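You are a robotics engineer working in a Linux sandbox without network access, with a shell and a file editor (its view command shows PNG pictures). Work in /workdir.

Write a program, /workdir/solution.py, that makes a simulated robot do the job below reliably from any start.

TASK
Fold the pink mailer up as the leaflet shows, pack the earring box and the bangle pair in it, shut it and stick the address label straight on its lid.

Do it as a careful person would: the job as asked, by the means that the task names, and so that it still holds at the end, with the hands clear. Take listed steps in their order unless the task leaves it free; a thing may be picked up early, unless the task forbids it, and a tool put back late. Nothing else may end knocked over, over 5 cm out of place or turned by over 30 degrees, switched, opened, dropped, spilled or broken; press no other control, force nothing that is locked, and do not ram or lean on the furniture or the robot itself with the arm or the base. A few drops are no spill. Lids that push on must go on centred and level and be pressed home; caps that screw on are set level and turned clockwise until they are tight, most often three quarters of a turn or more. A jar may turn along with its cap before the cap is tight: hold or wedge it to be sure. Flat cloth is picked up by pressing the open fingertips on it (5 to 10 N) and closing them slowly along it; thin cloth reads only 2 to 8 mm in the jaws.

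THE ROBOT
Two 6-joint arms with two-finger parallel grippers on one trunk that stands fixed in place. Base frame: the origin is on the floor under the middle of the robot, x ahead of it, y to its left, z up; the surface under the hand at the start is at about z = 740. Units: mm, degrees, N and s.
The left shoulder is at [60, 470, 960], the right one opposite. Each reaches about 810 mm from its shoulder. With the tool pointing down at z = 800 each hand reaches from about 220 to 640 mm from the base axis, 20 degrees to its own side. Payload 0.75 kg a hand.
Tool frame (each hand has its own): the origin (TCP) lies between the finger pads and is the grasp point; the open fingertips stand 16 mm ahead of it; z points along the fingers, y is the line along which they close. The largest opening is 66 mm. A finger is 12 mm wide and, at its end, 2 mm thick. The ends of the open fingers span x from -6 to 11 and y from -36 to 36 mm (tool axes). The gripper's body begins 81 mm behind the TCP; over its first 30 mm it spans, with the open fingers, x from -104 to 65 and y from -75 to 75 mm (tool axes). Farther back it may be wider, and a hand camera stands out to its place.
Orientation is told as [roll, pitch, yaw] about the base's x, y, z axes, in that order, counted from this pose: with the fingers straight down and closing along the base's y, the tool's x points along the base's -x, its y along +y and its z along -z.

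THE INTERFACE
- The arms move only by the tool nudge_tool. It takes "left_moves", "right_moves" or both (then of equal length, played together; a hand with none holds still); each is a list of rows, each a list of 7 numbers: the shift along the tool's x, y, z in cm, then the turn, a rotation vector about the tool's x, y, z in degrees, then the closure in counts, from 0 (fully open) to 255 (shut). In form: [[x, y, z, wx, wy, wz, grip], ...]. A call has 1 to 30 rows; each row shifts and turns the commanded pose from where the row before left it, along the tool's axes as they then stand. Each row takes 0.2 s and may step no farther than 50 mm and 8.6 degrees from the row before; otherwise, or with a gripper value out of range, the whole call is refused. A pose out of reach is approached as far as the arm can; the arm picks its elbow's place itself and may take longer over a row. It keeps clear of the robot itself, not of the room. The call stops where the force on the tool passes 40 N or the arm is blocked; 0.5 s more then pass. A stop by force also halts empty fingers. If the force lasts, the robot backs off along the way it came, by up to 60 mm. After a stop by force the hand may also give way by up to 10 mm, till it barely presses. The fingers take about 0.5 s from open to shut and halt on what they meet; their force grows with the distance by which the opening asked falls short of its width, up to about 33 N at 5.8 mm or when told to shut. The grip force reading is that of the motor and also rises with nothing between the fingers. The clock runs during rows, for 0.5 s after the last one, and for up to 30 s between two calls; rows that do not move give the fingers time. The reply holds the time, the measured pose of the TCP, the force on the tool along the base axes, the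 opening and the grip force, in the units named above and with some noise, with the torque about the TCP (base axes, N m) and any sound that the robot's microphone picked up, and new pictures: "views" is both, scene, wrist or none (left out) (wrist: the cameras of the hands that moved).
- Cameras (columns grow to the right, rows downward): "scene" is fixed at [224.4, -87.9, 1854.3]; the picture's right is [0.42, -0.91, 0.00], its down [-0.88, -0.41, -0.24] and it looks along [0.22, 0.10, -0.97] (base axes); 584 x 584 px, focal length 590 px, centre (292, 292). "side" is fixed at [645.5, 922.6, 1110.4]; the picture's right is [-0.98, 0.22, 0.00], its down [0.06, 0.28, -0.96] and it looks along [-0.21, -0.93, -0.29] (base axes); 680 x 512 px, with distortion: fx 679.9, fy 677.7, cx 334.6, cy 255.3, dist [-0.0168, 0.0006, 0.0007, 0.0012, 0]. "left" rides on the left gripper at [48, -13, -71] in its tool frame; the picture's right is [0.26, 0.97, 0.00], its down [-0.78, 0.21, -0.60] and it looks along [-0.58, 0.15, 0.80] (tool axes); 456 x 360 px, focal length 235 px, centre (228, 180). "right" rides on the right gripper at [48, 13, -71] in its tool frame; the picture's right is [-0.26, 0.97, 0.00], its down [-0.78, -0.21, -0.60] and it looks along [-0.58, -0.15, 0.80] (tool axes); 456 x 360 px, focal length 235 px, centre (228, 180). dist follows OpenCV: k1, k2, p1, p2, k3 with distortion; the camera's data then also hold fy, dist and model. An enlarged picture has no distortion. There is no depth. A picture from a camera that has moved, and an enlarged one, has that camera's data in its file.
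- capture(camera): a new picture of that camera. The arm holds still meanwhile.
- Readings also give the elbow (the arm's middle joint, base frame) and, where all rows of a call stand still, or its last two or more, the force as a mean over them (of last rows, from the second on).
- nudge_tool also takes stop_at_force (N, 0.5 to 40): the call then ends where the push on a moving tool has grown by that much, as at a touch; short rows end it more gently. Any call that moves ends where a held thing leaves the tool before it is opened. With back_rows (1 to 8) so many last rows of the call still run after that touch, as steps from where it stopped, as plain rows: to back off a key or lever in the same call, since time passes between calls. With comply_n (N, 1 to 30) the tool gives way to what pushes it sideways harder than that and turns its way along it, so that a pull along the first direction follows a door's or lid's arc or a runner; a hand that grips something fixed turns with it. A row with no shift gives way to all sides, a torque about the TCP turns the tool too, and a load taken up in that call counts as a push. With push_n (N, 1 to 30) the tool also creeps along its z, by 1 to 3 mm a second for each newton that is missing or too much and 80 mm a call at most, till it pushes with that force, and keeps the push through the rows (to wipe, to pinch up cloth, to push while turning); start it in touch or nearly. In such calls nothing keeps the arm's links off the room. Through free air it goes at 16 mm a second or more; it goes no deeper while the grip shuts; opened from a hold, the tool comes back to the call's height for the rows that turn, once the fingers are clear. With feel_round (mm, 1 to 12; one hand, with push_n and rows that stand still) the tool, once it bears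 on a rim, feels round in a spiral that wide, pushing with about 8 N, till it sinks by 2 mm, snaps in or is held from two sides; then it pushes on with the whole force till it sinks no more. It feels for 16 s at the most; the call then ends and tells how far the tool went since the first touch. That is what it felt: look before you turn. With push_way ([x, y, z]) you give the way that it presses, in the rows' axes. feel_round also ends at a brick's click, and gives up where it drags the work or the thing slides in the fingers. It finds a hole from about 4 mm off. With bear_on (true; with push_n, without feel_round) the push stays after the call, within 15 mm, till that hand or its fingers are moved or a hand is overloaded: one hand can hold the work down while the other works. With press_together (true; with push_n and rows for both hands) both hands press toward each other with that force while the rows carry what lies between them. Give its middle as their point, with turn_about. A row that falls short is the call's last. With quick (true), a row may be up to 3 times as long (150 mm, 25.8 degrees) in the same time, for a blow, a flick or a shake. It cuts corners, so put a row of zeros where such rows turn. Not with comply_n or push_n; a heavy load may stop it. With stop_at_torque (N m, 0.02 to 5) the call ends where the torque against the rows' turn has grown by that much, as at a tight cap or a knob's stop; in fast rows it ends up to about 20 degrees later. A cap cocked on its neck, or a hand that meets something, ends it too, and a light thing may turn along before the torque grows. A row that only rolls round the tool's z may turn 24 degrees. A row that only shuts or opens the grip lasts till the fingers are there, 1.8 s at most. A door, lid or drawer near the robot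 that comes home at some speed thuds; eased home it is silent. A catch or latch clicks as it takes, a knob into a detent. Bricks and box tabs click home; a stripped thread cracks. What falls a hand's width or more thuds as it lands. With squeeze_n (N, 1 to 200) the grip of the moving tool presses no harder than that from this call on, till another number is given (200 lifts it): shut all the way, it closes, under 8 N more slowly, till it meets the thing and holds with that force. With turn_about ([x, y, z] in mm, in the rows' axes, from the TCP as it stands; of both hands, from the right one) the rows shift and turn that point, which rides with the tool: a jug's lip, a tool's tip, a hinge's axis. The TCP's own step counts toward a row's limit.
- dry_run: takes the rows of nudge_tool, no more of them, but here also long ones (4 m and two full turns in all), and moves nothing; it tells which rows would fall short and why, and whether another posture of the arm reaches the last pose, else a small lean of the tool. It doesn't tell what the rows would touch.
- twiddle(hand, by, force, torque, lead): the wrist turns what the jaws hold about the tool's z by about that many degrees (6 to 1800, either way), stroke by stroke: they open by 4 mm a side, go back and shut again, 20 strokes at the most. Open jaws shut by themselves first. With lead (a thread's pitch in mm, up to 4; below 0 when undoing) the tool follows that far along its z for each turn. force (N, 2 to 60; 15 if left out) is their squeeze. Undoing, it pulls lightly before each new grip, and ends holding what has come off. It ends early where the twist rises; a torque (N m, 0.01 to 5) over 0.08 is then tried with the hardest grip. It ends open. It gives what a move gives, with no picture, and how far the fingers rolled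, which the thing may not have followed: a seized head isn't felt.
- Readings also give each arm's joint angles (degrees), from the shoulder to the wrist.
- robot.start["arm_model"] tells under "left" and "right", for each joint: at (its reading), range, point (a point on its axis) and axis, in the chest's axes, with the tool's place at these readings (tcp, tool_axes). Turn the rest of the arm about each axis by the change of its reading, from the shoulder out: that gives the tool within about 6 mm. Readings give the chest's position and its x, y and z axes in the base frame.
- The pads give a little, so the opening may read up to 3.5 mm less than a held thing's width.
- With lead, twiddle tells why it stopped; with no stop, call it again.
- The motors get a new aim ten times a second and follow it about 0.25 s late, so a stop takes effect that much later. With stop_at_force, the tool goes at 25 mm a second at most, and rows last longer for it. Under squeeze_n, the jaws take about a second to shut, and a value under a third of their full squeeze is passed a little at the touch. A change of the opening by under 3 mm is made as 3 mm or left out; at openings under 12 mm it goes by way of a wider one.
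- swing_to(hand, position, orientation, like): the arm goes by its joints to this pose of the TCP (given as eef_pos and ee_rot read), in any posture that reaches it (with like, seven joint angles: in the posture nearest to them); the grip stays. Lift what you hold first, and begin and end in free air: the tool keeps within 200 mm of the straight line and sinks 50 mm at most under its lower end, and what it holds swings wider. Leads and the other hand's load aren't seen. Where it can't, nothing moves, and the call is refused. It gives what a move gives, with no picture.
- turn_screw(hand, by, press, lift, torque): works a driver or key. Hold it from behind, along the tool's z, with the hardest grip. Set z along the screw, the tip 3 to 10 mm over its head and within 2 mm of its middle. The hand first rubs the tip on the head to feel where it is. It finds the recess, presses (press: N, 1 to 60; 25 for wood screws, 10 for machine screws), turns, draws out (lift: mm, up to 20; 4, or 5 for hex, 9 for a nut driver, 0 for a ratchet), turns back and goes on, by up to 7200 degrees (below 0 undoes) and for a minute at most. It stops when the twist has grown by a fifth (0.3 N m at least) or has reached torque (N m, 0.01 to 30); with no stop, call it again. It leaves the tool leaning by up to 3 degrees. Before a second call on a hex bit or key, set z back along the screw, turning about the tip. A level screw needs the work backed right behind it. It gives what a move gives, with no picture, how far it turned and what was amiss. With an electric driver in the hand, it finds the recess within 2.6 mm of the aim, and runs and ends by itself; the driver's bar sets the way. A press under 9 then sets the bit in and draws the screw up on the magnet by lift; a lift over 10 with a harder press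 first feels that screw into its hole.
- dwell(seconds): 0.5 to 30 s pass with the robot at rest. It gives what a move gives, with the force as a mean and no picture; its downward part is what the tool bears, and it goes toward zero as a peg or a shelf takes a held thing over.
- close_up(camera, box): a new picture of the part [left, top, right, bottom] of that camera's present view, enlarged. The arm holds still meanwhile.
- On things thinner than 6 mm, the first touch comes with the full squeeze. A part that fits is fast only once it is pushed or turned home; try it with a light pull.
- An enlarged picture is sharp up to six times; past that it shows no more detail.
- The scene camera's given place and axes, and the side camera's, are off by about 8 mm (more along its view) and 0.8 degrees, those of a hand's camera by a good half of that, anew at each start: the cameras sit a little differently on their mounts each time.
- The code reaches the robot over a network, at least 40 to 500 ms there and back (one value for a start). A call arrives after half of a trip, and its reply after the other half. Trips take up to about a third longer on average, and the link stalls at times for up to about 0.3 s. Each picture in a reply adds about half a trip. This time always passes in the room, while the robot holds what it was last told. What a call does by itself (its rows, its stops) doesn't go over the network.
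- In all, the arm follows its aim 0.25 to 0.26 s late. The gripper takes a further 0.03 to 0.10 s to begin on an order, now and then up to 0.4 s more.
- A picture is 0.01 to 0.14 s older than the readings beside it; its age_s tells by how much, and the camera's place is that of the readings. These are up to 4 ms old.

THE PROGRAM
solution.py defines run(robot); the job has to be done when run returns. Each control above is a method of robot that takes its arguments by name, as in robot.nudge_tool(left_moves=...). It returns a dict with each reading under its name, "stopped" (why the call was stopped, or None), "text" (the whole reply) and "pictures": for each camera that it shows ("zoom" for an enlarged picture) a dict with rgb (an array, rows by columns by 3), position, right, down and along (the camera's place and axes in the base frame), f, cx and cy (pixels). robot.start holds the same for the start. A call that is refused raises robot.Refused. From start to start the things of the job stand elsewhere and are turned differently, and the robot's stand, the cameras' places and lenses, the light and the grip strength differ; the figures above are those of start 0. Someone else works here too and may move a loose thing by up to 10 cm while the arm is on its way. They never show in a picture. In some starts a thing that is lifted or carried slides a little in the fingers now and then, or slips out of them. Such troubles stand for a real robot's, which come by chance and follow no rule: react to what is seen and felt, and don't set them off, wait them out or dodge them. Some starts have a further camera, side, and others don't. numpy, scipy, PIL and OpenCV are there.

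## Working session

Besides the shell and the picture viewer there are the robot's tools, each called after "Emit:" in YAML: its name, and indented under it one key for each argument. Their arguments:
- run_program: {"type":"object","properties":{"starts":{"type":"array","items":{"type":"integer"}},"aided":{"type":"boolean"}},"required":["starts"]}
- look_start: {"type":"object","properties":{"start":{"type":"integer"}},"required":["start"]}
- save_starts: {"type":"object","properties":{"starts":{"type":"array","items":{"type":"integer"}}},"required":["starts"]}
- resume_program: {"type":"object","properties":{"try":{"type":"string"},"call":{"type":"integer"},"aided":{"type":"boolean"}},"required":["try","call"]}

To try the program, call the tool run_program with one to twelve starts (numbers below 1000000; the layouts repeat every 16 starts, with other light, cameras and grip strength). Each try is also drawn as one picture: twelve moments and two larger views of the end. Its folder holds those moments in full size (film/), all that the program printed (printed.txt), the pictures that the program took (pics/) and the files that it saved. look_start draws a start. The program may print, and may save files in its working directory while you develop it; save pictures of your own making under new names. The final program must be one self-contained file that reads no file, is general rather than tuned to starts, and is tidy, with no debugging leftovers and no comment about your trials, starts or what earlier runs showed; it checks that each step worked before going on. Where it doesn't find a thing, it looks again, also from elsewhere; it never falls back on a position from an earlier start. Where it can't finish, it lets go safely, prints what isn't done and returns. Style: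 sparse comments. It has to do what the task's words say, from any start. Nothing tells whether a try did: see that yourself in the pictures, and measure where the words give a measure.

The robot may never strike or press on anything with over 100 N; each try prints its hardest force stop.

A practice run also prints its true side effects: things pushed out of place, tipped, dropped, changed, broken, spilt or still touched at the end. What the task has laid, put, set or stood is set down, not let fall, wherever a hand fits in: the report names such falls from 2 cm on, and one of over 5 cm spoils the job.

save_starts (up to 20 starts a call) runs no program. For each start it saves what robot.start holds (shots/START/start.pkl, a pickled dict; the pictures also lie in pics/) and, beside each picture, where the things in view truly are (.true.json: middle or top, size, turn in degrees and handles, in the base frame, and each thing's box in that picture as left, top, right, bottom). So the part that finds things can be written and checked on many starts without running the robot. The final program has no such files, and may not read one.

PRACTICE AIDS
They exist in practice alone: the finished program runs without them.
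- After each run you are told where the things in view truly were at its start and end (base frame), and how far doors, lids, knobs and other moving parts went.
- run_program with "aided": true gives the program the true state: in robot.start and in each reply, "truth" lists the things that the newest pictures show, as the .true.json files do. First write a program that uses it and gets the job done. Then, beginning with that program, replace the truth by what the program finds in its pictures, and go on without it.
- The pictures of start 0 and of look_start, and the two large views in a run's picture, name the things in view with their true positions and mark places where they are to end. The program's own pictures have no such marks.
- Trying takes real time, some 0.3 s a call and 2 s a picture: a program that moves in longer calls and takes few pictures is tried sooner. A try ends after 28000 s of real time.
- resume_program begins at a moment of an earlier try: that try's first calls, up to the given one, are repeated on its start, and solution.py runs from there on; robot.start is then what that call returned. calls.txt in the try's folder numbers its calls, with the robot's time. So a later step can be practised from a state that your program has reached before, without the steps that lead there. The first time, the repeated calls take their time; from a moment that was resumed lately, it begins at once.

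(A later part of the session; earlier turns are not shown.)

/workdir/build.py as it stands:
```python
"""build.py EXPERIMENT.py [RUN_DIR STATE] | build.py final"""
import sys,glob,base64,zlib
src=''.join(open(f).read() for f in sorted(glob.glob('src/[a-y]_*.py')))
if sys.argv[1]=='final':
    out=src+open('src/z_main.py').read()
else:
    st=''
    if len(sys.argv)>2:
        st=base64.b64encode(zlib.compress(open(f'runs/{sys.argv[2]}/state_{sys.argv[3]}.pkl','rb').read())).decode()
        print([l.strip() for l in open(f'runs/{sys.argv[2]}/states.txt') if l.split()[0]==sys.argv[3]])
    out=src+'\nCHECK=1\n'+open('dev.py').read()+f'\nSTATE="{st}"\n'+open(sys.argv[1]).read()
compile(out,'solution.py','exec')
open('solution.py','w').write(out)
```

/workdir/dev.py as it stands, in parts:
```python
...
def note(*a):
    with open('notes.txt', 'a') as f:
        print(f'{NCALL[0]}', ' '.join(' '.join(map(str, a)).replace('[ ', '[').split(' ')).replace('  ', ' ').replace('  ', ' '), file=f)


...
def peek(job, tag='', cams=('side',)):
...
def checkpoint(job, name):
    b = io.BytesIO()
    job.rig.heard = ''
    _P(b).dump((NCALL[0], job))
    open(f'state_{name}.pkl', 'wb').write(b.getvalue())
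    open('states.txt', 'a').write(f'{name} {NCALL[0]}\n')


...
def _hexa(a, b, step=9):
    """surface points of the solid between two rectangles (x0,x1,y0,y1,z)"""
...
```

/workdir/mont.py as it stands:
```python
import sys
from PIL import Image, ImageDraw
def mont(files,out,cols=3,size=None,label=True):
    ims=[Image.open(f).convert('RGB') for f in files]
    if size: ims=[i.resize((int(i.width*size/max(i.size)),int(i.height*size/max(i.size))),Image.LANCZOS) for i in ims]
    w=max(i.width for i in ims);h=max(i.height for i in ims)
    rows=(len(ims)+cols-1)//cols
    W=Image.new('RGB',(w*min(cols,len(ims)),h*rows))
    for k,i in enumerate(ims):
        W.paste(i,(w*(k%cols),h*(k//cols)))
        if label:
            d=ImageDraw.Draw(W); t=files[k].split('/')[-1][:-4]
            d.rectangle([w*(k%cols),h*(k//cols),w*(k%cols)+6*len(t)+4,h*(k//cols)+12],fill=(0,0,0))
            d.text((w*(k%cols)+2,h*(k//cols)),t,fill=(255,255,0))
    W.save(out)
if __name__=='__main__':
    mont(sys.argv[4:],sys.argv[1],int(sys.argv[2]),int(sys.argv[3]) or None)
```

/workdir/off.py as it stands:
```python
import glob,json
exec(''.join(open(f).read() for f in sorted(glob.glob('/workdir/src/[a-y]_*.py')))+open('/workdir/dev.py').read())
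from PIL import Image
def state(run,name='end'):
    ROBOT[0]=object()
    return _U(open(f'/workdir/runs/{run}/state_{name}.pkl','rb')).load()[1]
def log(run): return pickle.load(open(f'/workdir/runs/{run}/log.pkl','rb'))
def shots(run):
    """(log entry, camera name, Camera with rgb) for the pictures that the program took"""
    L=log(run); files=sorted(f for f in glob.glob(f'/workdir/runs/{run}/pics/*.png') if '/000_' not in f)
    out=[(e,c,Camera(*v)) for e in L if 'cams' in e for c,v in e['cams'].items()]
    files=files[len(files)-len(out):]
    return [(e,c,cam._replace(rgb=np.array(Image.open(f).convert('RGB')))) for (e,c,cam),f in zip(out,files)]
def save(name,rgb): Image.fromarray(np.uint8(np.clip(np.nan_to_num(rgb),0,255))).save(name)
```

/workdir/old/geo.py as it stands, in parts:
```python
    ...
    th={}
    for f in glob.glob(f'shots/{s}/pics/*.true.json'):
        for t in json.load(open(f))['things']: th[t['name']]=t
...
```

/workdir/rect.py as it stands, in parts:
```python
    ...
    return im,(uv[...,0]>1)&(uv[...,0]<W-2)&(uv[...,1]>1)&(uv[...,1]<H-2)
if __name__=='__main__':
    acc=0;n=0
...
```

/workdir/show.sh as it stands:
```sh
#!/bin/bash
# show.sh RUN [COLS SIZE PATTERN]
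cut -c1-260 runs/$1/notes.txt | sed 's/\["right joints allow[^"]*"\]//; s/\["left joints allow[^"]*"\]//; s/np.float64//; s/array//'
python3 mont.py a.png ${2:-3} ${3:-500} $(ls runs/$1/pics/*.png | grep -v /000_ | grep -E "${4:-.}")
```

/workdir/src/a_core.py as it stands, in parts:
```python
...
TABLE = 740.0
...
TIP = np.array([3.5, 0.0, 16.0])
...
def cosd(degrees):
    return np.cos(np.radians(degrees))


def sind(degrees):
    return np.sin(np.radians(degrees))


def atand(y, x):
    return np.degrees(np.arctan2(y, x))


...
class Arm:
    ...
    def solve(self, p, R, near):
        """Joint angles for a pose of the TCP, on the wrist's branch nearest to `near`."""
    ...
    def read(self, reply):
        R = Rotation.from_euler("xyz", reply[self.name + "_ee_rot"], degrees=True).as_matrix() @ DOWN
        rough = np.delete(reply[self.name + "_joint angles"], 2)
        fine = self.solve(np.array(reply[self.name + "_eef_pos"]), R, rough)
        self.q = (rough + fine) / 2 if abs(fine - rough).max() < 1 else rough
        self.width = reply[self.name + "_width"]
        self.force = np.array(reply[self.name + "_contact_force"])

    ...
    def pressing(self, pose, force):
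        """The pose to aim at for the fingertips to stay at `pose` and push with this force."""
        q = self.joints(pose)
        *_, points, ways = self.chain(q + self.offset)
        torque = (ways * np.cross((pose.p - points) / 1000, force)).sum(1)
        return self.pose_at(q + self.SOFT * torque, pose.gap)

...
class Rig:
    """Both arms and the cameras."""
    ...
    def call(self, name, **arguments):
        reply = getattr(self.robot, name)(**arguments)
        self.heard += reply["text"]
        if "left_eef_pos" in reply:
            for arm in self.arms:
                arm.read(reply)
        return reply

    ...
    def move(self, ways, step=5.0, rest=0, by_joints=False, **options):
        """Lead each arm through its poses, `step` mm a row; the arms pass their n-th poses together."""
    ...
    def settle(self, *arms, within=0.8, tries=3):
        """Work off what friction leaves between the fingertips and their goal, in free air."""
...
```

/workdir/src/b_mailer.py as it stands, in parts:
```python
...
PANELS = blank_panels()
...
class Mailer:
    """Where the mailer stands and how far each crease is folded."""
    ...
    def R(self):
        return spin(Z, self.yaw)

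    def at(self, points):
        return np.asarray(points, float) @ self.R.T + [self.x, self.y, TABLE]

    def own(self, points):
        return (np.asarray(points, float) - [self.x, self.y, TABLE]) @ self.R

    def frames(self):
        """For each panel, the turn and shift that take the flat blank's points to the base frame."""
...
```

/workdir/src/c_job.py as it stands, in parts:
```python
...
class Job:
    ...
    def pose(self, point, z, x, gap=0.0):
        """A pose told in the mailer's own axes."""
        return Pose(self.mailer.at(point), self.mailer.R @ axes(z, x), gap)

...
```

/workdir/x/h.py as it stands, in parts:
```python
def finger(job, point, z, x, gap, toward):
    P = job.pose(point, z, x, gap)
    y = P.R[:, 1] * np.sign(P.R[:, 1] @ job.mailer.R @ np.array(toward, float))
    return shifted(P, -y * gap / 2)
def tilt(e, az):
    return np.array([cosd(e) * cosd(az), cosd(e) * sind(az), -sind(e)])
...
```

View /workdir/start0/pics/000_scene.png

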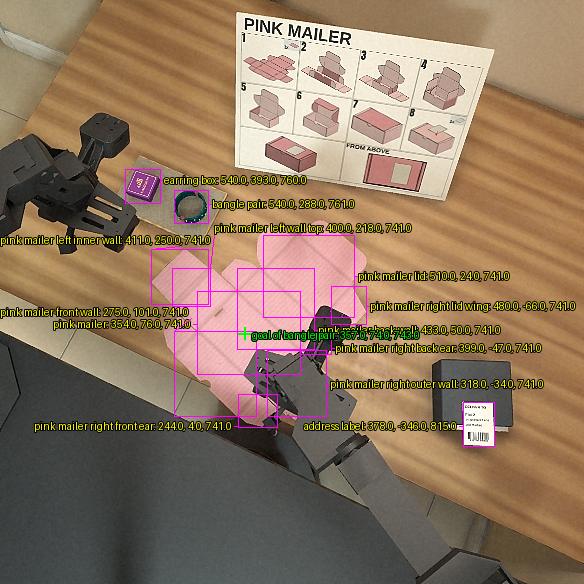

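View /workdir/start0/pics/000_side.png

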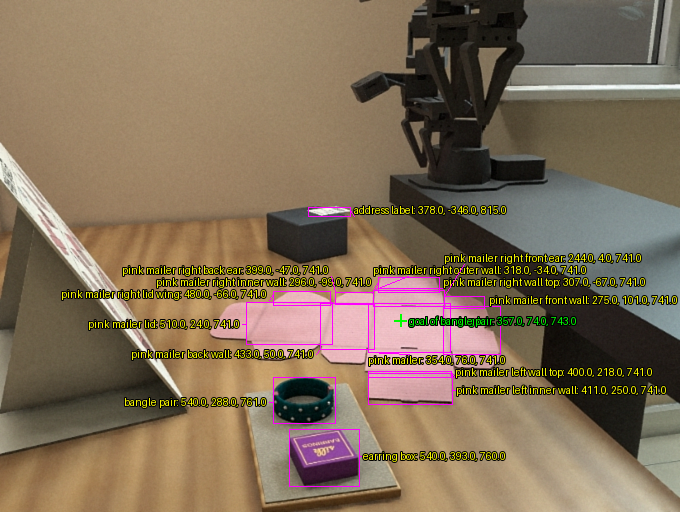

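```bash
cd /workdir && cat x/e8.py x/e7.py x/e6.py; cat shots/3/pics/*scene.true.json | head -c 5000; ls shots/3/pics
```

```text
def experiment(job):
    rig=job.rig; L,R=job.left,job.right
    hold(job,L,-136,0,tilt(55,0),-Y)
    checkpoint(job,'held')
    pry(job,R,[80,81,0],X,46.9,-Y); peek(job,'pried',('right',))
    zt=tilt(43,180)
    rig.move({R:[finger(job,[112,81,27],tilt(65,180),-Y,50,X),finger(job,[107,81,19],tilt(52,180),-Y,30,X),ear_pose(job,1,1,0,zt,11,d=11)]},step=4); peek(job,'scooped',('right',))
    rig.move({R:ear_pose(job,1,1,0,zt,1.5,d=9)},rest=3); peek(job,'pinched',('right',))
    checkpoint(job,'pinched')
    for a,b in ((0,45),(45,90),(90,130),(130,165)):
        rig.move({R:[ear_pose(job,1,1,t,zt,1.5,d=9) for t in np.linspace(a,b,6)[1:]]},step=8); peek(job,f'th {b}',('side',))
    rig.call('dwell',seconds=5)
    rig.move({R:[ear_pose(job,1,1,t,zt,1.5,d=9) for t in np.linspace(165,88,8)[1:]]},step=10)
    rig.move({R:[ear_pose(job,1,1,88,zt,20,d=9),shifted(ear_pose(job,1,1,88,zt,20,d=9),-70*job.mailer.R@zt)]},step=10); peek(job,'free',('side','scene'))
def experiment(job):
    rig=job.rig; L,R=job.left,job.right
    f=lambda a,r=36: job.pose([80+r*cosd(a)+3*sind(a),-78,1.5+r*sind(a)-3*cosd(a)],tilt(60,180),-Y,0)
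    rig.move({R:[job.pose([150,-78,20],tilt(60,180),-Y,66),job.pose([135,-78,6],tilt(60,180),-Y,0),f(12,44),f(30)]},step=8)
    now=30
    for a,hold in ((90,0),(90,20),(120,0),(150,0),(172,0),(172,20)):
        rig.move({R:[f(b) for b in np.linspace(now,a,8)[1:]]},step=6); peek(job,f'to {a}',('right',))
        if hold: rig.call('dwell',seconds=hold)
        now=a*.3
        rig.move({R:[f(b) for b in np.linspace(a,now,8)[1:]]},step=8); peek(job,f'rel after {hold}',('right',))
    rig.call('dwell',seconds=30); peek(job,'later',('right',))
def experiment(job):
    rig=job.rig; L,R=job.left,job.right
    hold=lambda z: job.pose([-10,-75,z],tilt(60,0),-Y,0)
    rig.move({L:hold(60),R:finger(job,[135,-78,60],tilt(75,180),-Y,66,X)},step=25,by_joints=True)
    rig.move({L:hold(10)},step=10); rig.settle(L)
    rig.move({L:[hold(3),L.pressing(hold(3),-16*Z)]},step=2)
    checkpoint(job,'down')
    for e,N,P in ((75,6,20),(62,6,22),(45,10,5),(82,8,20)):
        f=lambda x,z: finger(job,[x,-78,z],tilt(e,180),-Y,66,X)
        arc=lambda a: f(80+46.9*cosd(a),46.9*sind(a)+0.3)
        pr=lambda a,N,T: R.pressing(arc(a),job.mailer.R@(np.array([-cosd(a),0,-sind(a)])*N+np.array([-sind(a),0,cosd(a)])*T))
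        rig.move({R:f(133,30)},step=10);rig.move({R:f(133,6)},step=10); rig.settle(R)
        rig.move({R:[f(132,2*cosd(e)-.5),pr(0,N,-1),pr(0,N,-P)]},step=3); arms_note(job,f'pushed {e} {N} {P}')
        for a in (10,18,26,36,48):
            rig.move({R:pr(a,N,min(a/6,3))},step=2.5); peek(job,f'{a}',('right',))
            if TRUTH['pink mailer right front ear']['now']<a/2: break
        else: break
        rig.move({R:[f(110,40),job.pose([115,-78,30],tilt(e,180),-Y,66),f(120,1)._replace(gap=66)]},step=8)
        rig.move({R:f(125,30)},step=10)
    else: return
    rig.move({R:f(130,30)},step=3); peek(job,'rel',('right',))
    rig.move({R:f(132,8)},step=3)
    checkpoint(job,'half')
    for x,z in ((95,25),(80,30),(68,28),(58,22)):
        rig.move({R:f(x,z)},step=5); peek(job,f'x{x}',('right',))
        rig.move({R:f(x+30,z)},step=5); peek(job,'rel',('right',))
    rig.call('dwell',seconds=20); peek(job,'later',('right',))
{"time_s": 0.0, "things": [{"name": "pink mailer", "centre": [362.0, 34.0, 741.0], "size": [166.0, 103.0, 3.0], "yaw": -92.0, "tilt": 0, "foot_top_z": [740.0, 743.0], "box": [265, 306, 362, 379]}, {"name": "earring box", "centre": [585.0, 383.0, 760.0], "size": [50.0, 50.0, 19.0], "yaw": -49.0, "tilt": 0, "foot_top_z": [751.0, 770.0], "box": [90, 272, 127, 307]}, {"name": "pink mailer inside", "top": [366.0, 33.0, 743.0], "size": [122.0, 76.0], "yaw": -92.0}, {"name": "bangle pair", "centre": [499.0, 322.0, 761.0], "size": [63.0, 63.0, 21.0], "yaw": -55.0, "tilt": 0, "foot_top_z": [751.0, 772.0], "box": [133, 303, 167, 337]}, {"name": "address label", "centre": [447.0, -332.0, 815.0], "size": [50.0, 70.0, 0.0], "yaw": -85.0, "tilt": 0, "foot_top_z": [815.0, 816.0], "box": [460, 214, 500, 255]}, {"name": "pink mailer left inner wall", "centre": [369.0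, 217.0, 741.0], "handles": [[370.0, 241.0, 741.0]], "moves": "turns", "axis": [1.0, -0.04, 0.0], "pivot": [368.0, 187.0, 741.0], "now": -0.0, "shut_open": [90.0, 0.0], "box": [206, 349, 244, 395]}, {"name": "pink mailer left wall top", "centre": [368.0, 183.0, 741.0], "moves": "turns", "axis": [1.0, -0.04, 0.0], "pivot": [367.0, 180.0, 741.0], "now": -0.0, "shut_open": [90.0, 0.0], "box": [235, 352, 247, 388]}, {"name": "pink mailer left outer wall", "centre": [366.0, 148.0, 741.0], "moves": "turns", "axis": [1.0, -0.04, 0.0], "pivot": [365.0, 117.0, 741.0], "now": -0.0, "shut_open": [90.0, 0.0], "box": [238, 329, 280, 389]}, {"name": "pink mailer left front ear", "centre": [284.0, 139.0, 741.0], "handles": [[289.0, 156.0, 741.0]], "moves": "turns", "axis": [1.0, -0.04, 0.0], "pivot": [281.0, 116.0, 741.0], "now": -0.0, "shut_open": [90.0, 0.0], "box": [259, 380, 290, 412]}, {"name": "pink mailer left back ear", "centre": [447.0, 133.0, 741.0], "handles": [[444.0, 150.0, 741.0]], "moves": "turns", "axis": [1.0, -0.04, 0.0], "pivot": [449.0, 110.0, 741.0], "now": 0.0, "shut_open": [90.0, 0.0], "box": [244, 300, 266, 331]}, {"name": "pink mailer left lid wing", "centre": [530.0, 122.0, 741.0], "handles": [[540.0, 145.0, 741.0]], "moves": "turns", "axis": [1.0, -0.04, 0.0], "pivot": [527.0, 100.0, 741.0], "now": 0.0, "shut_open": [90.0, 0.0], "box": [226, 255, 261, 297]}, {"name": "pink mailer front wall", "centre": [279.0, 37.0, 741.0], "moves": "turns", "axis": [0.04, 1.0, 0.0], "pivot": [311.0, 35.0, 741.0], "now": 0.0, "shut_open": [90.0, 0.0], "box": [281, 356, 371, 410]}, {"name": "pink mailer right front ear", "centre": [277.0, -66.0, 741.0], "handles": [[280.0, -83.0, 741.0]], "moves": "turns", "axis": [-1.0, 0.04, 0.0], "pivot": [275.0, -43.0, 741.0], "now": -0.0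, "shut_open": [90.0, 0.0], "box": [361, 351, 391, 386]}, {"name": "pink mailer back wall", "centre": [445.0, 30.0, 741.0], "moves": "turns", "axis": [-0.04, -1.0, 0.0], "pivot": [413.0, 32.0, 741.0], "now": -0.0, "shut_open": [90.0, 0.0], "box": [258, 277, 345, 328]}, {"name": "order board", "centre": [540.0, 351.0, 745.0], "size": [120.0, 200.0, 11.0], "yaw": -55.0, "tilt": 0, "foot_top_z": [740.0, 751.0], "box": [74, 256, 179, 361]}, {"name": "pink mailer right outer wall", "centre": [358.0, -81.0, 741.0], "moves": "turns", "axis": [-1.0, 0.04, 0.0], "pivot": [359.0, -50.0, 741.0], "now": -0.0, "shut_open": [90.0, 0.0], "box": [346, 303, 393, 355]}]}000_left.json
000_left.png
000_left.true.json
000_right.json
000_right.png
000_right.true.json
000_scene.json
000_scene.png
000_scene.true.json
000_side.json
000_side.png
000_side.true.json
```

```bash
cd /workdir && cat > lay.py <<'E'
from off import *
import collections
LAY={}
for s in range(16):
    T={}
    for f in glob.glob(f'shots/{s}/pics/*.true.json'):
        for t in json.load(open(f))['things']: T[t['name']]=t
    LAY[s]=T
if __name__=='__main__':
    print(collections.Counter(k for T in LAY.values() for k in T if not k.startswith('pink')))
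    W=np.full((4*210,4*300,3),255,np.uint8)
    for s,T in LAY.items():
        ox,oy=(s%4)*300+150,(s//4)*210+205
        px=lambda P:np.int32([(ox-p[1]/4,oy-(p[0]-50)/3.6/1.11) for p in P])
        m=T['pink mailer']; M=Mailer(m['centre'][0],m['centre'][1],m['yaw'])
        for *_,o in PANELS.values(): cv2.polylines(W,[px(M.at(np.c_[o,0*o[:,0]]))],True,(230,60,150))
        for k,t in T.items():
            if 'size' in t and 'centre' in t and not k.startswith('pink'):
                B=Mailer(*t['centre'][:2],t['yaw']); a,b=t['size'][0]/2,t['size'][1]/2
                cv2.polylines(W,[px(B.at([[a,b,0],[-a,b,0],[-a,-b,0],[a,-b,0]]))],True,(0,0,0))
        cv2.line(W,tuple(px([(177,550)])[0]),tuple(px([(177,-550)])[0]),(0,0,255)); cv2.line(W,tuple(px([(177,0)])[0]),tuple(px([(700,0)])[0]),(200,200,200))
        cv2.putText(W,str(s),(ox-140,oy-180),0,.5,(0,0,0))
        print(s,*[f"{k[:7]} {T[k]['centre'][0]:.0f},{T[k]['centre'][1]:.0f},{T[k]['yaw']:.0f} |" for k in ('pink mailer','order board','earring box','bangle pair','address label') if k in T])
    save('a.png',W)
E
python3 lay.py
```

```text
Counter({'earring box': 16, 'bangle pair': 16, 'address label': 16, 'order board': 8})
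0 pink ma 354,76,-108 | earring 540,393,6 | bangle  540,288,0 | address 378,-346,-68 |
1 pink ma 290,32,-78 | order b 326,406,-36 | earring 358,451,-30 | bangle  297,365,-36 | address 396,-325,-67 |
2 pink ma 357,43,-62 | order b 463,369,132 | earring 422,333,138 | bangle  500,403,132 | address 389,-361,-53 |
3 pink ma 362,34,-92 | order b 540,351,-55 | earring 585,383,-49 | bangle  499,322,-55 | address 447,-332,-85 |
4 pink ma 250,-43,-66 | earring 342,339,7 | bangle  344,234,1 | address 310,-379,-73 |
5 pink ma 293,-3,-112 | earring 311,377,159 | bangle  360,470,153 | address 336,-276,-105 |
6 pink ma 260,-38,-106 | earring 307,321,67 | bangle  399,270,61 | address 345,-370,-74 |
7 pink ma 265,-50,-118 | earring 413,357,-4 | bangle  395,253,-10 | address 379,-374,-70 |
8 pink ma 308,-62,-73 | earring 494,299,-101 | bangle  394,329,-107 | address 365,-367,-56 |
9 pink ma 270,81,-93 | order b 421,367,-38 | earring 455,411,-32 | bangle  390,328,-38 | address 372,-315,-104 |
10 pink ma 293,7,-88 | order b 408,320,112 | earring 357,300,118 | bangle  454,339,112 | address 402,-362,-100 |
11 pink ma 358,52,-80 | earring 325,413,73 | bangle  422,371,67 | address 362,-293,-72 |
12 pink ma 327,-100,-82 | order b 444,275,94 | earring 389,270,100 | bangle  494,279,94 | address 332,-434,-100 |
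13 pink ma 260,-5,-116 | order b 399,383,-133 | earring 439,345,-127 | bangle  363,417,-133 | address 345,-315,-96 |
14 pink ma 236,-1,-97 | earring 434,373,-133 | bangle  365,452,-139 | address 398,-256,-89 |
15 pink ma 382,-136,-109 | order b 431,205,-121 | earring 479,177,-115 | bangle  388,230,-121 | address 429,-462,-115 |
```

View /workdir/a.png

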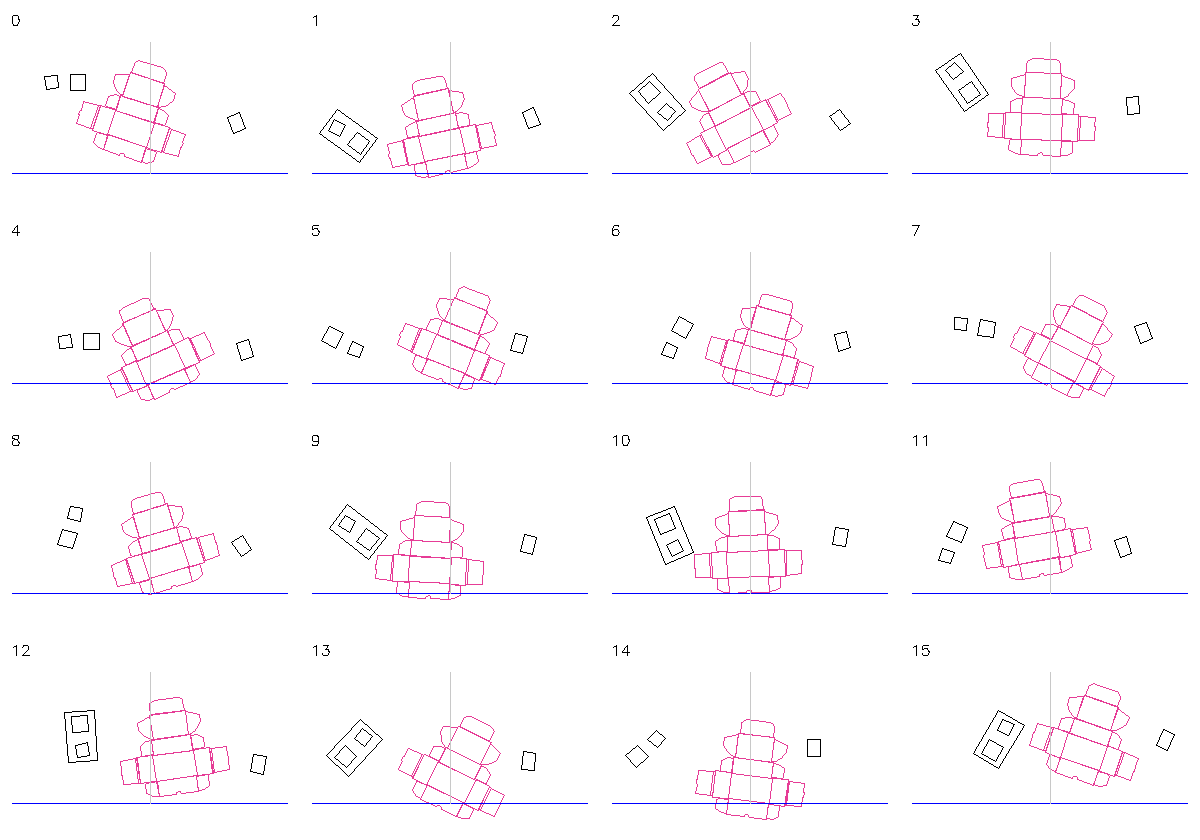

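```bash
cd /workdir && cat > x/e9.py <<'E'
def pry2(job, arm, crease, out, r, x_dir, angles=(10, 18, 26, 36, 46), e=75, N=6, P=20, look=()):
    crease, out = np.array(crease, float), np.array(out, float); rig = job.rig
    z = -out * cosd(e) - Z * sind(e)
    f = lambda d, h: finger(job, crease + out * d + Z * h, z, x_dir, 66, out)
    pr = lambda a, N, T, d=r: arm.pressing(f(d * cosd(a), d * sind(a) + .3), job.mailer.R @ (-(out * cosd(a) + Z * sind(a)) * N + (Z * cosd(a) - out * sind(a)) * T))
    def tip(tag):
        h = arm.here; y = h.R[:, 1] * np.sign(h.R[:, 1] @ job.mailer.R @ out); d = job.mailer.own(h.p + y * h.gap / 2) - crease
        note(tag, f'r {np.hypot(d @ out, d[2]) - r:.1f} ang {atand(d[2], d @ out):.0f} z {d[2]:.1f} side {d @ np.cross(Z, out):.1f} F', np.round(arm.force @ job.mailer.R).astype(int))
    rig.move({arm: f(r + 5, 50)}, step=25, by_joints=True)
    rig.move({arm: f(r + 5, 6)}, step=12); rig.settle(arm); tip('above')
    rig.move({arm: [f(r + 5, 0), pr(0, 0, -6, r + 5)]}, step=3); tip('down')
    rig.move({arm: pr(0, N + 3, -6)}, step=3); tip('slid')
    if P: rig.move({arm: pr(0, N, -P)}, step=3); tip('pressed')
    for a in angles:
        rig.move({arm: pr(a, N, min(a / 6, 2))}, step=3); tip(a)
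        if a in look: peek(job, '', (arm.name,))
    rig.move({arm: f((r + 5) * cosd(a) + 3, (r + 5) * sind(a))}, step=4)
    rig.move({arm: f(r + 10, 20)}, step=6); peek(job, 'free', (arm.name,))
def experiment(job):
    rig=job.rig; L,R=job.left,job.right
    pry2(job,R,[80,78,0],X,46.9,-Y,look=(18,46))
    checkpoint(job,'back')
    pry2(job,R,[80,-78,0],X,46.9,-Y,P=0,look=(18,46))
E
cat x/h.py x/e9.py > x/_.py; python3 build.py x/_.py 020_start3 held
```

```text
['held 44']
```

Emit:
resume_program:
  try: "020_start3"
  call: 44
  aided: true

```text
start 3: the program ran to its end; ended at 117 s after 35 calls; force stops 0; side effects: mailer left side is still touched; picture: runs/021_start3/film.png
truly, at the start (base frame, mm): pink mailer middle [362.0, 34.0, 741.0], turned -92.0 degrees; earring box middle [585.0, 383.0, 760.0], turned -49.0 degrees; pink mailer inside top [366.0, 33.0, 743.0], turned -92.0 degrees; bangle pair middle [499.0, 322.0, 761.0], turned -55.0 degrees; address label middle [447.0, -332.0, 815.0], turned -85.0 degrees; pink mailer left inner wall middle [369.0, 217.0, 741.0], turned to -0.0 degrees (shut 90.0, open 0.0); pink mailer left wall top middle [368.0, 183.0, 741.0], turned to -0.0 degrees (shut 90.0, open 0.0); pink mailer left outer wall middle [366.0, 148.0, 741.0], turned to -0.0 degrees (shut 90.0, open 0.0); pink mailer left front ear middle [284.0, 139.0, 741.0], turned to -0.0 degrees (shut 90.0, open 0.0); pink mailer left back ear middle [447.0, 133.0, 741.0], turned to 0.0 degrees (shut 90.0, open 0.0); pink mailer left lid wing middle [530.0, 122.0, 741.0], turned to 0.0 degrees (shut 90.0, open 0.0); pink mailer front wall middle [279.0, 37.0, 741.0], turned to 0.0 degrees (shut 90.0, open 0.0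); pink mailer right front ear middle [277.0, -66.0, 741.0], turned to -0.0 degrees (shut 90.0, open 0.0); pink mailer back wall middle [445.0, 30.0, 741.0], turned to -0.0 degrees (shut 90.0, open 0.0); order board middle [540.0, 351.0, 745.0], turned -55.0 degrees; pink mailer right outer wall middle [358.0, -81.0, 741.0], turned to -0.0 degrees (shut 90.0, open 0.0)
truly, at the end (base frame, mm): pink mailer middle [363.0, 34.0, 741.0], turned -92.0 degrees; earring box middle [585.0, 383.0, 760.0], turned -49.0 degrees; pink mailer inside top [367.0, 34.0, 743.0], turned -92.0 degrees; bangle pair middle [499.0, 322.0, 761.0], turned -55.0 degrees; address label middle [447.0, -332.0, 815.0], turned -85.0 degrees; pink mailer left wall top middle [367.0, 184.0, 741.0], turned to 1.0 degrees (shut 90.0, open 0.0); pink mailer left outer wall middle [367.0, 149.0, 741.0], turned to -0.1 degrees (shut 90.0, open 0.0); pink mailer right front ear middle [279.0, -65.0, 748.0], turned to 16.9 degrees (shut 90.0, open 0.0); pink mailer left inner wall middle [368.0, 218.0, 742.0], turned to -0.0 degrees (shut 90.0, open 0.0); pink mailer right outer wall middle [360.0, -81.0, 742.0], turned to 0.0 degrees (shut 90.0, open 0.0); pink mailer left back ear middle [448.0, 135.0, 742.0], turned to 0.0 degrees (shut 90.0, open 0.0); pink mailer left front ear middle [285.0, 139.0, 742.0], turned to 0.0 degrees (shut 90.0, open 0.0); pink mailer right wall top middle [359.0, -115.0, 742.0], turned to -0.0 degrees (shut 90.0, open 0.0); pink mailer front wall middle [281.0, 37.0, 742.0], turned to 0.0 degrees (shut 90.0, open 0.0); pink mailer right inner wall middle [359.0, -149.0, 742.0], turned to -0.0 degrees (shut 90.0, open 0.0); pink mailer right back ear middle [442.0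, -69.0, 748.0], turned to 17.2 degrees (shut 90.0, open 0.0)
truly, parts that move: pink mailer left inner wall turns from 90 (shut) to 0 (open) degrees: -0 at the start, -0 to -0 on the way, -0 at the end; pink mailer left wall top turns from 90 (shut) to 0 (open) degrees: -0 at the start, -0 to 1 on the way, 1 at the end; pink mailer left outer wall turns from 90 (shut) to 0 (open) degrees: -0 at the start, -0.1 to -0 on the way, -0.1 at the end; pink mailer left front ear turns from 90 (shut) to 0 (open) degrees: -0 at the start, -0 to -0 on the way, 0 at the end; pink mailer left back ear turns from 90 (shut) to 0 (open) degrees: 0 at the start, 0 to 0 on the way, 0 at the end; pink mailer left lid wing turns from 90 (shut) to 0 (open) degrees: 0 at the start, 0 to 0 on the way, 0 at the end; pink mailer front wall turns from 90 (shut) to 0 (open) degrees: 0 at the start, 0 to 0.2 on the way, 0 at the end; pink mailer right front ear turns from 90 (shut) to 0 (open) degrees: -0 at the start, -0 to 42 on the way, 16.9 at the end
```

```bash
cd /workdir && ./show.sh 021_start3 3 260
```

```text
49 above r 4.1 ang 7 z 6.6 side 1.4 F [-3 3 -1]
50 down r 4.7 ang -0 z -0.4 side 0.6 F [0 2 8]
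51 slid r -0.1 ang -0 z -0.1 side -0.1 F [10 -1 6]
52 pressed r 0.0 ang -1 z -1.0 side -0.2 F [2 2 26]
53 10 r -0.5 ang 9 z 7.4 side -1.5 F [7 0 -2]
54 18 r -1.1 ang 16 z 12.8 side 0.0 F [6 0 -2]
54  L [-135.9 -0.5 2.7] miss [8.1 9.8 15.4] w 0.0 F [-1 0 23] | R [92.1 78. 21.3] miss [12.9 8. -7. ] w 65.9 F [6 0 -2] 
55  truth: Lt=1 Rbe=17 | [-0.7 8.8 1. ] 1 0
56 26 r -0.7 ang 25 z 19.6 side 0.6 F [5 0 -2]
57 36 r -0.6 ang 36 z 27.3 side 0.4 F [3 1 -1]
58 46 r -0.2 ang 45 z 32.9 side 0.3 F [5 -2 1]
58  R [81.3 78.1 41.4] miss [10.2 9.7 -0.2] w 65.9 F [5 -2 1] 
59  truth: Lt=1 Rbe=43 | [-0.7 8.8 1. ] 1 0
61 free R [103.6 77.6 28.6] miss [-1.4 -0.4 0. ] w 65.9 F [-3 3 -1] 
62  truth: Lt=1 Rbe=17 | [-0.7 8.8 1. ] 1 0
67 above r 5.2 ang 6 z 5.6 side -0.8 F [2 -1 1]
68 down r 3.3 ang 0 z 0.2 side -0.3 F [-2 1 10]
69 slid r 1.6 ang 1 z 0.6 side 0.1 F [12 -3 11]
70 10 r 1.5 ang 7 z 5.7 side -0.8 F [7 -2 -2]
71 18 r 1.8 ang 15 z 12.6 side -0.3 F [6 -3 -2]
71  R [95.1 -78.2 21.1] miss [11.9 2.4 -7.9] w 65.9 F [6 -3 -2] 
72  truth: Lt=1 Rbe=17 Rfe=15 | [-0.6 7.8 1. ] 0 0
73 26 r 1.6 ang 23 z 19.1 side -0.6 F [8 -1 1]
74 36 r 1.8 ang 32 z 25.5 side -0.9 F [8 -1 2]
75 46 r 1.6 ang 41 z 31.8 side -0.8 F [10 -2 5]
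75  L [-136.6 -0.6 2.8] miss [7.4 9.8 15.5] w 0.0 F [-1 1 21] | R [84.7 -78.5 39.9] miss [9.6 3.6 -3.6] w 65.9 F [10 -2 5] 
76  truth: Lt=1 Rfe=42 | [-0.6 7.8 1. ] 0 0
78 free R [104.2 -79. 27.4] miss [-0.8 -1. -1.2] w 65.9 F [-1 1 -1] 
79  truth: Lt=1 Rbe=17 Rfe=17 | [-0.6 7.8 1. ] 0 0
```

```bash
cd /workdir && cat > x/e10.py <<'E'
def experiment(job):
    rig=job.rig; L,R=job.left,job.right
    f=lambda a,r=36: job.pose([80+r*cosd(a)+3*sind(a),-78,1.5+r*sind(a)-3*cosd(a)],tilt(60,180),-Y,0)
    rig.move({R:[job.pose([150,-78,45],tilt(60,180),-Y,66),job.pose([140,-78,20],tilt(60,180),-Y,0),job.pose([135,-78,5],tilt(60,180),-Y,0),f(10,44),f(30)]},step=8)
    now=30
    for a,hold in ((90,0),(90,30),(90,60),(90,120)):
        rig.move({R:[f(b) for b in np.linspace(now,a,8)[1:]]},step=6); peek(job,f'to {a}',('right',))
        for _ in range(hold//30): rig.call('dwell',seconds=30)
        now=35
        rig.move({R:[f(b) for b in np.linspace(a,now,8)[1:]]},step=8); peek(job,f'rel after {hold}',('right',))
    g=lambda a,r=36: job.pose([80+r*cosd(a)-4*sind(a),-78,1.5+r*sind(a)+2*cosd(a)],tilt(85,180),-Y,0)
    rig.move({R:[f(30,60),f(60,70),g(90,70),g(110,70),g(110)]},step=8)
    now=110
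    for a,hold in ((50,0),(25,0),(2,0),(2,30)):
        rig.move({R:[g(b,42) for b in np.linspace(now,a,8)[1:]]},step=6); peek(job,f'back to {a}',('right',))
        if hold: rig.call('dwell',seconds=hold)
        now=100
        rig.move({R:[g(b,42) for b in np.linspace(a,now,8)[1:]]},step=8); peek(job,f'rel after {hold}',('right',))
E
cat x/h.py x/e10.py > x/_.py; python3 build.py x/_.py 021_start3 end
```

```text
['end 79']
```

Emit:
resume_program:
  try: "021_start3"
  call: 79
  aided: true

```text
start 3: the program ran to its end; ended at 417 s after 42 calls; force stops 0; side effects: mailer left side is still touched; picture: runs/022_start3/film.png
truly, at the start (base frame, mm): pink mailer middle [362.0, 34.0, 741.0], turned -92.0 degrees; earring box middle [585.0, 383.0, 760.0], turned -49.0 degrees; pink mailer inside top [366.0, 33.0, 743.0], turned -92.0 degrees; bangle pair middle [499.0, 322.0, 761.0], turned -55.0 degrees; address label middle [447.0, -332.0, 815.0], turned -85.0 degrees; pink mailer left inner wall middle [369.0, 217.0, 741.0], turned to -0.0 degrees (shut 90.0, open 0.0); pink mailer left wall top middle [368.0, 183.0, 741.0], turned to -0.0 degrees (shut 90.0, open 0.0); pink mailer left outer wall middle [366.0, 148.0, 741.0], turned to -0.0 degrees (shut 90.0, open 0.0); pink mailer left front ear middle [284.0, 139.0, 741.0], turned to -0.0 degrees (shut 90.0, open 0.0); pink mailer left back ear middle [447.0, 133.0, 741.0], turned to 0.0 degrees (shut 90.0, open 0.0); pink mailer left lid wing middle [530.0, 122.0, 741.0], turned to 0.0 degrees (shut 90.0, open 0.0); pink mailer front wall middle [279.0, 37.0, 741.0], turned to 0.0 degrees (shut 90.0, open 0.0); pink mailer right front ear middle [277.0, -66.0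, 741.0], turned to -0.0 degrees (shut 90.0, open 0.0); pink mailer back wall middle [445.0, 30.0, 741.0], turned to -0.0 degrees (shut 90.0, open 0.0); order board middle [540.0, 351.0, 745.0], turned -55.0 degrees; pink mailer right outer wall middle [358.0, -81.0, 741.0], turned to -0.0 degrees (shut 90.0, open 0.0)
truly, at the end (base frame, mm): pink mailer middle [362.0, 35.0, 741.0], turned -92.0 degrees; earring box middle [585.0, 383.0, 760.0], turned -49.0 degrees; pink mailer inside top [366.0, 35.0, 743.0], turned -92.0 degrees; bangle pair middle [499.0, 322.0, 761.0], turned -55.0 degrees; address label middle [447.0, -332.0, 815.0], turned -85.0 degrees; pink mailer left wall top middle [368.0, 185.0, 741.0], turned to 1.1 degrees (shut 90.0, open 0.0); pink mailer left outer wall middle [366.0, 150.0, 741.0], turned to -0.1 degrees (shut 90.0, open 0.0); pink mailer left inner wall middle [369.0, 218.0, 742.0], turned to -0.0 degrees (shut 90.0, open 0.0); pink mailer right front ear middle [277.0, -64.0, 747.0], turned to 14.0 degrees (shut 90.0, open 0.0); pink mailer front wall middle [280.0, 38.0, 741.0], turned to 0.0 degrees (shut 90.0, open 0.0); pink mailer left back ear middle [447.0, 134.0, 742.0], turned to 1.0 degrees (shut 90.0, open 0.0); pink mailer left front ear middle [284.0, 140.0, 742.0], turned to 1.0 degrees (shut 90.0, open 0.0); pink mailer right outer wall middle [358.0, -80.0, 742.0], turned to 0.0 degrees (shut 90.0, open 0.0); pink mailer right wall top middle [357.0, -115.0, 742.0], turned to -0.0 degrees (shut 90.0, open 0.0); pink mailer right inner wall middle [356.0, -149.0, 742.0], turned to -0.0 degrees (shut 90.0, open 0.0); pink mailer back wall middle [446.0, 32.0, 741.0], turned to 0.0 degrees (shut 90.0, open 0.0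)
truly, parts that move: pink mailer left inner wall turns from 90 (shut) to 0 (open) degrees: -0 at the start, -0 to -0 on the way, -0 at the end; pink mailer left wall top turns from 90 (shut) to 0 (open) degrees: -0 at the start, -0 to 1.1 on the way, 1.1 at the end; pink mailer left outer wall turns from 90 (shut) to 0 (open) degrees: -0 at the start, -0.1 to 1.1 on the way, -0.1 at the end; pink mailer left front ear turns from 90 (shut) to 0 (open) degrees: -0 at the start, -0 to 1.4 on the way, 1 at the end; pink mailer left back ear turns from 90 (shut) to 0 (open) degrees: 0 at the start, 0 to 1.4 on the way, 1 at the end; pink mailer left lid wing turns from 90 (shut) to 0 (open) degrees: 0 at the start, 0 to 0 on the way, 0 at the end; pink mailer front wall turns from 90 (shut) to 0 (open) degrees: 0 at the start, 0 to 0.5 on the way, 0 at the end; pink mailer right front ear turns from 90 (shut) to 0 (open) degrees: -0 at the start, -0 to 93 on the way, 14 at the end
```

```bash
cd /workdir; ./show.sh 022_start3 3 260 | sed 's/miss.*F/F/'
```

```text
81 to 90 L [-136.7 -0.6 2.8] F [4 0 0] 
82  truth: Lt=1 Rbe=17 Rfe=88 | [-1.7 8.8 1. ] 0 0
83 rel after 0 R [108.7 -78.1 20.1] F [0 1 1] 
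84  truth: Lt=1 Rbe=17 Rfe=53 | [-1.7 8.8 1. ] 0 0
85 to 90 R [84.3 -77.3 35.6] F [3 -1 1] 
86  truth: Lbe=1 Lfe=1 Lo=1 Lt=1 Rbe=17 Rfe=87 | [-1.7 8.8 3. ] 0 1
88 rel after 30 R [109.1 -77.6 19.6] F [0 0 2] 
89  truth: Lbe=1 Lfe=1 Lt=1 Rbe=17 Rfe=54 | [-1.6 7.8 1. ] 0 0
90 to 90 R [84. -77.4 36.5] F [4 -2 0] 
91  truth: Lbe=1 Lfe=1 Lo=1 Lt=1 Rbe=17 Rfe=88 | [-1.6 7.8 3. ] 0 1
94 rel after 60 R [108.3 -78.8 20.6] F [0 0 1] 
95  truth: Lbe=1 Lfe=1 Lt=1 Rbe=17 Rfe=54 | [-1.6 7.8 1. ] 0 0
96 to 90 R [84.4 -78. 36.9] F [3 -2 2] 
97  truth: Lbe=1 Lfe=1 Lt=1 Rbe=17 Rfe=87 | [-1.6 7.8 3. ] 0 1
102 rel after 120 R [109.4 -78. 20.2] F [-1 -1 2] 
103  truth: Lbe=1 Lfe=1 Lt=1 Rbe=17 Rfe=54 | [-1.6 6.8 1. ] 0 0
105 back to 50 R [101.4 -79.1 35.4] F [-3 1 -2] 
106  truth: Lbe=1 Lfe=1 Lt=1 Rbe=17 Rfe=54 | [-1.6 6.8 1. ] 0 0
107 rel after 0 R [69.2 -78.9 42.1] F [4 -2 1] 
108  truth: Lbe=1 Lfe=1 Lt=1 Rfe=54 | [-1.6 6.8 1. ] 0 0
109 back to 25 R [113.8 -79.1 22.5] F [-1 1 2] 
110  truth: Lbe=1 Lfe=1 Lt=1 Rbe=17 Rfe=29 | [-1.6 6.8 1. ] 0 0
111 rel after 0 R [68.9 -78.1 42.3] F [3 -2 1] 
112  truth: Lbe=1 Lfe=1 Lt=1 Rfe=43 | [-1.6 6.8 1. ] 0 0
113 back to 2 R [119.7 -79.1 5.6] F [-2 0 1] 
114  truth: Lbe=1 Lfe=1 Lt=1 Rbe=17 Rfe=4 | [-1.6 6.8 1. ] 0 0
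115 rel after 0 R [68.3 -79. 41.6] F [3 -1 0] 
116  truth: Lbe=1 Lfe=1 Lt=1 Rfe=22 | [-1.6 6.8 1. ] 0 0
117 back to 2 R [119.1 -79.9 4.7] F [0 -1 1] 
118  truth: Lbe=1 Lfe=1 Lt=1 Rbe=17 Rfe=3 | [-1.6 6.8 1. ] 0 0
120 rel after 30 R [68. -79.6 42. ] F [3 -1 2] 
121  truth: Lbe=1 Lfe=1 Lt=1 Rfe=14 | [-1.6 6.8 1. ] 0 0
```

```bash
cd /workdir && cat > geo.py <<'E'
from off import *
exec(open('/workdir/x/h.py').read())
from scipy.ndimage import distance_transform_edt as edt
import itertools
_S=pickle.load(open('/workdir/shots/3/start.pkl','rb'))
class _R: start=_S
def nominal(x=360,y=0,yaw=-90):
    j=Job(Rig(_R())); j.mailer=Mailer(x,y,yaw); return j
FIELD={}
for k,(_,_,_,o) in PANELS.items():
    c=np.zeros((700,800),np.uint8); cv2.fillPoly(c,[np.int32(np.round((o+[400,270])*16))],1,shift=4); FIELD[k]=edt(1-c)-edt(c)
F3=np.vstack([_hexa((-1.5, 8.5, 0, 2.4, 16), (-28, 22, 4.5, 27, -43), 3), _hexa((-28, 22, 4.5, 27, -43), (-20, 20, 5, 27, -81),4)])
def _fine(s):
    return dict(rail=_hexa((-38, 38, -75, 75, -81), (-38, 38, -75, 75, -112),5), body=_hexa((-35, 35, -40, 40, -112), (-30, 30, -30, 30, -225), 8),
      d405=np.vstack([_hexa((-108, -66, -22, 22, -81), (-116, -70, -22, 22, -130),5), _hexa((-66, -30, -15, 15, -105), (-66, -30, -15, 15, -150),5)]),
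      cam=_hexa((42, 65, -13 * s - 12, -13 * s + 12, -64), (42, 65, -13 * s - 12, -13 * s + 12, -92),4))
B3={s:_fine(s) for s in (1,-1)}
def parts(arm,pose):
    f=F3+[0,pose.gap/2,0]; f=np.vstack([f,f*[1,-1,1]])
    P=dict(B3[arm.side],tip=f[f[:,2]>0],fing=f[f[:,2]<=0])
    return {k:(v-TIP)@pose.R.T+pose.p for k,v in P.items()}
def nm(k): return k if isinstance(k,str) else ('R' if k[1]>0 else 'L')+''.join(w[0] for w in k[0].split())
def gaps(job,arm,pose,folds={},skip=()):
    m=job.mailer; M=Mailer(m.x,m.y,m.yaw,folds); fr=M.frames(); out={}
    for part,v in parts(arm,pose).items():
        if part!='tip': out[part,'table']=v[:,2].min()-TABLE
        out[part,'plate']=np.maximum(v[:,0]-178,v[:,2]-834).min()
        for k in PANELS:
            R,p=fr[k]; u=(v-p)@R
            j=np.clip(np.round(u[:,0]+400).astype(int),0,799); i=np.clip(np.round(u[:,1]+270).astype(int),0,699)
            d2=FIELD[k][i,j]; dz=abs(u[:,2]-1.45)-1.45
            d=np.hypot(np.maximum(d2,0),np.maximum(dz,0)).min()
            near=(d2<0)&(dz<1.2)
            if near.any() and (u[d2<0,2].min()<0) and (u[d2<0,2].max()>2.9): d=d2[near].min()
            out[part,nm(k)]=d
    return {k:v for k,v in out.items() if k not in skip and k[0] not in skip and k[1] not in skip}
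def rep(job,arm,pose,folds={},lim=10,skip=(),tag='',near=None):
    try:
        q=arm.solve(pose.p-pose.R@TIP,pose.R,arm.q_goal if near is None else near); arm.q_goal=q
    except Trouble: q=np.full(6,999)
    g=gaps(job,arm,pose,folds,skip)
    print(tag,np.round(q).astype(int),' '.join(f'{a}:{b}={v:.0f}' for (a,b),v in sorted(g.items(),key=lambda t:t[1]) if v<lim))
E
cat > t6.py <<'E'
from geo import *
j=nominal(360,0); A=j.left; s=-1
def ear_grip(job,s,end,th,beta,psi,gap,xs,r=36,d=22):
    c=np.array([0,end*cosd(th),sind(th)]); n=np.array([0,-end*sind(th),cosd(th)]); u=s*X*cosd(beta)+n*sind(beta)
    return job.pose(np.array([80*s,51.5*end,1.45])+r*c+d*u,-(u*cosd(psi)+c*sind(psi)),xs*c,gap)
for xs in (-1,1):
  for near in ([30,20,90,0,60,60],[30,20,90,150,-60,-100]):
    A.q_goal=np.array(near,float); print('xs',xs)
    for th,beta,psi in [(0,42,0),(25,35,5),(50,25,12),(75,12,20),(100,0,30),(120,0,40),(140,0,50)]:
        rep(j,A,ear_grip(j,s,1,th,beta,psi,3,xs),{'front':90,'back':th,('back ear',s):beta},skip=[('tip','Lbe'),('fing','Lbe')],tag=th,lim=12)
E
python3 t6.py
```

```text
Traceback (most recent call last):
  File "/workdir/t6.py", line 1, in <module>
    from geo import *
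  File "/workdir/geo.py", line 12, in <module>
    F3=np.vstack([_hexa((-1.5, 8.5, 0, 2.4, 16), (-28, 22, 4.5, 27, -43), 3), _hexa((-28, 22, 4.5, 27, -43), (-20, 20, 5, 27, -81),4)])
                  ^^^^^
NameError: name '_hexa' is not defined
```

```bash
cd /workdir && sed -i '1a from off import _hexa' geo.py && python3 t6.py
```

```text
xs -1
0 [ 29  45  96  77  42 -33] 
25 [ 29  41 107 106  41 -80] 
50 [  29   43  112  117   51 -115] rail:table=9
75 [  27   44  111  111   56 -139] cam:Li=11
100 [  29   40  113  107   48 -162] 
120 [ 38  35 123 -41 -38 -19] fing:Lw=7
140 [ 50  37 128   3 -46 -62] rail:table=1 fing:Lfe=1 fing:Lw=4 rail:Lw=7 d405:Lw=12 rail:Li=12
xs -1
0 [ 29  45  96  77  42 -33] 
25 [ 29  41 107 106  41 -80] 
50 [  29   43  112  117   51 -115] rail:table=9
75 [  27   44  111  111   56 -139] cam:Li=11
100 [  29   40  113  107   48 -162] 
120 [ 38  35 123 -41 -38 -19] fing:Lw=7
140 [ 50  37 128   3 -46 -62] rail:table=1 fing:Lfe=1 fing:Lw=4 rail:Lw=7 d405:Lw=12 rail:Li=12
xs 1
0 [ 29  44  97  78  42 146] 
25 [ 30  41 109 107  41  98] rail:table=11
50 [ 29  43 113 118  51  64] d405:table=-14 d405:Li=-10 rail:table=4
75 [ 27  45 112 112  57  40] d405:table=-30 d405:Li=0
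100 [ 29  40 113 107  49  17] d405:table=-14
120 [ 37  35 123 138  39 -20] cam:Lw=0 d405:table=2
140 [ 49  38 129   1 -47 118] rail:table=-2 cam:Lw=0 rail:Li=7 fing:Lfe=9 fing:Lw=9 d405:table=9
xs 1
0 [  29   44   97 -102  -42  -34] 
25 [ 30  41 109 -73 -41 -82] rail:table=11
50 [  29   43  113  -62  -51 -116] d405:table=-14 d405:Li=-10 rail:table=4
75 [  27   45  112  -68  -57 -140] d405:table=-30 d405:Li=0
100 [  29   40  113  -73  -49 -163] d405:table=-14
120 [ 37  35 123 138  39 -20] cam:Lw=0 d405:table=2
140 [ 49  38 129   1 -47 118] rail:table=-2 cam:Lw=0 rail:Li=7 fing:Lfe=9 fing:Lw=9 d405:table=9
```

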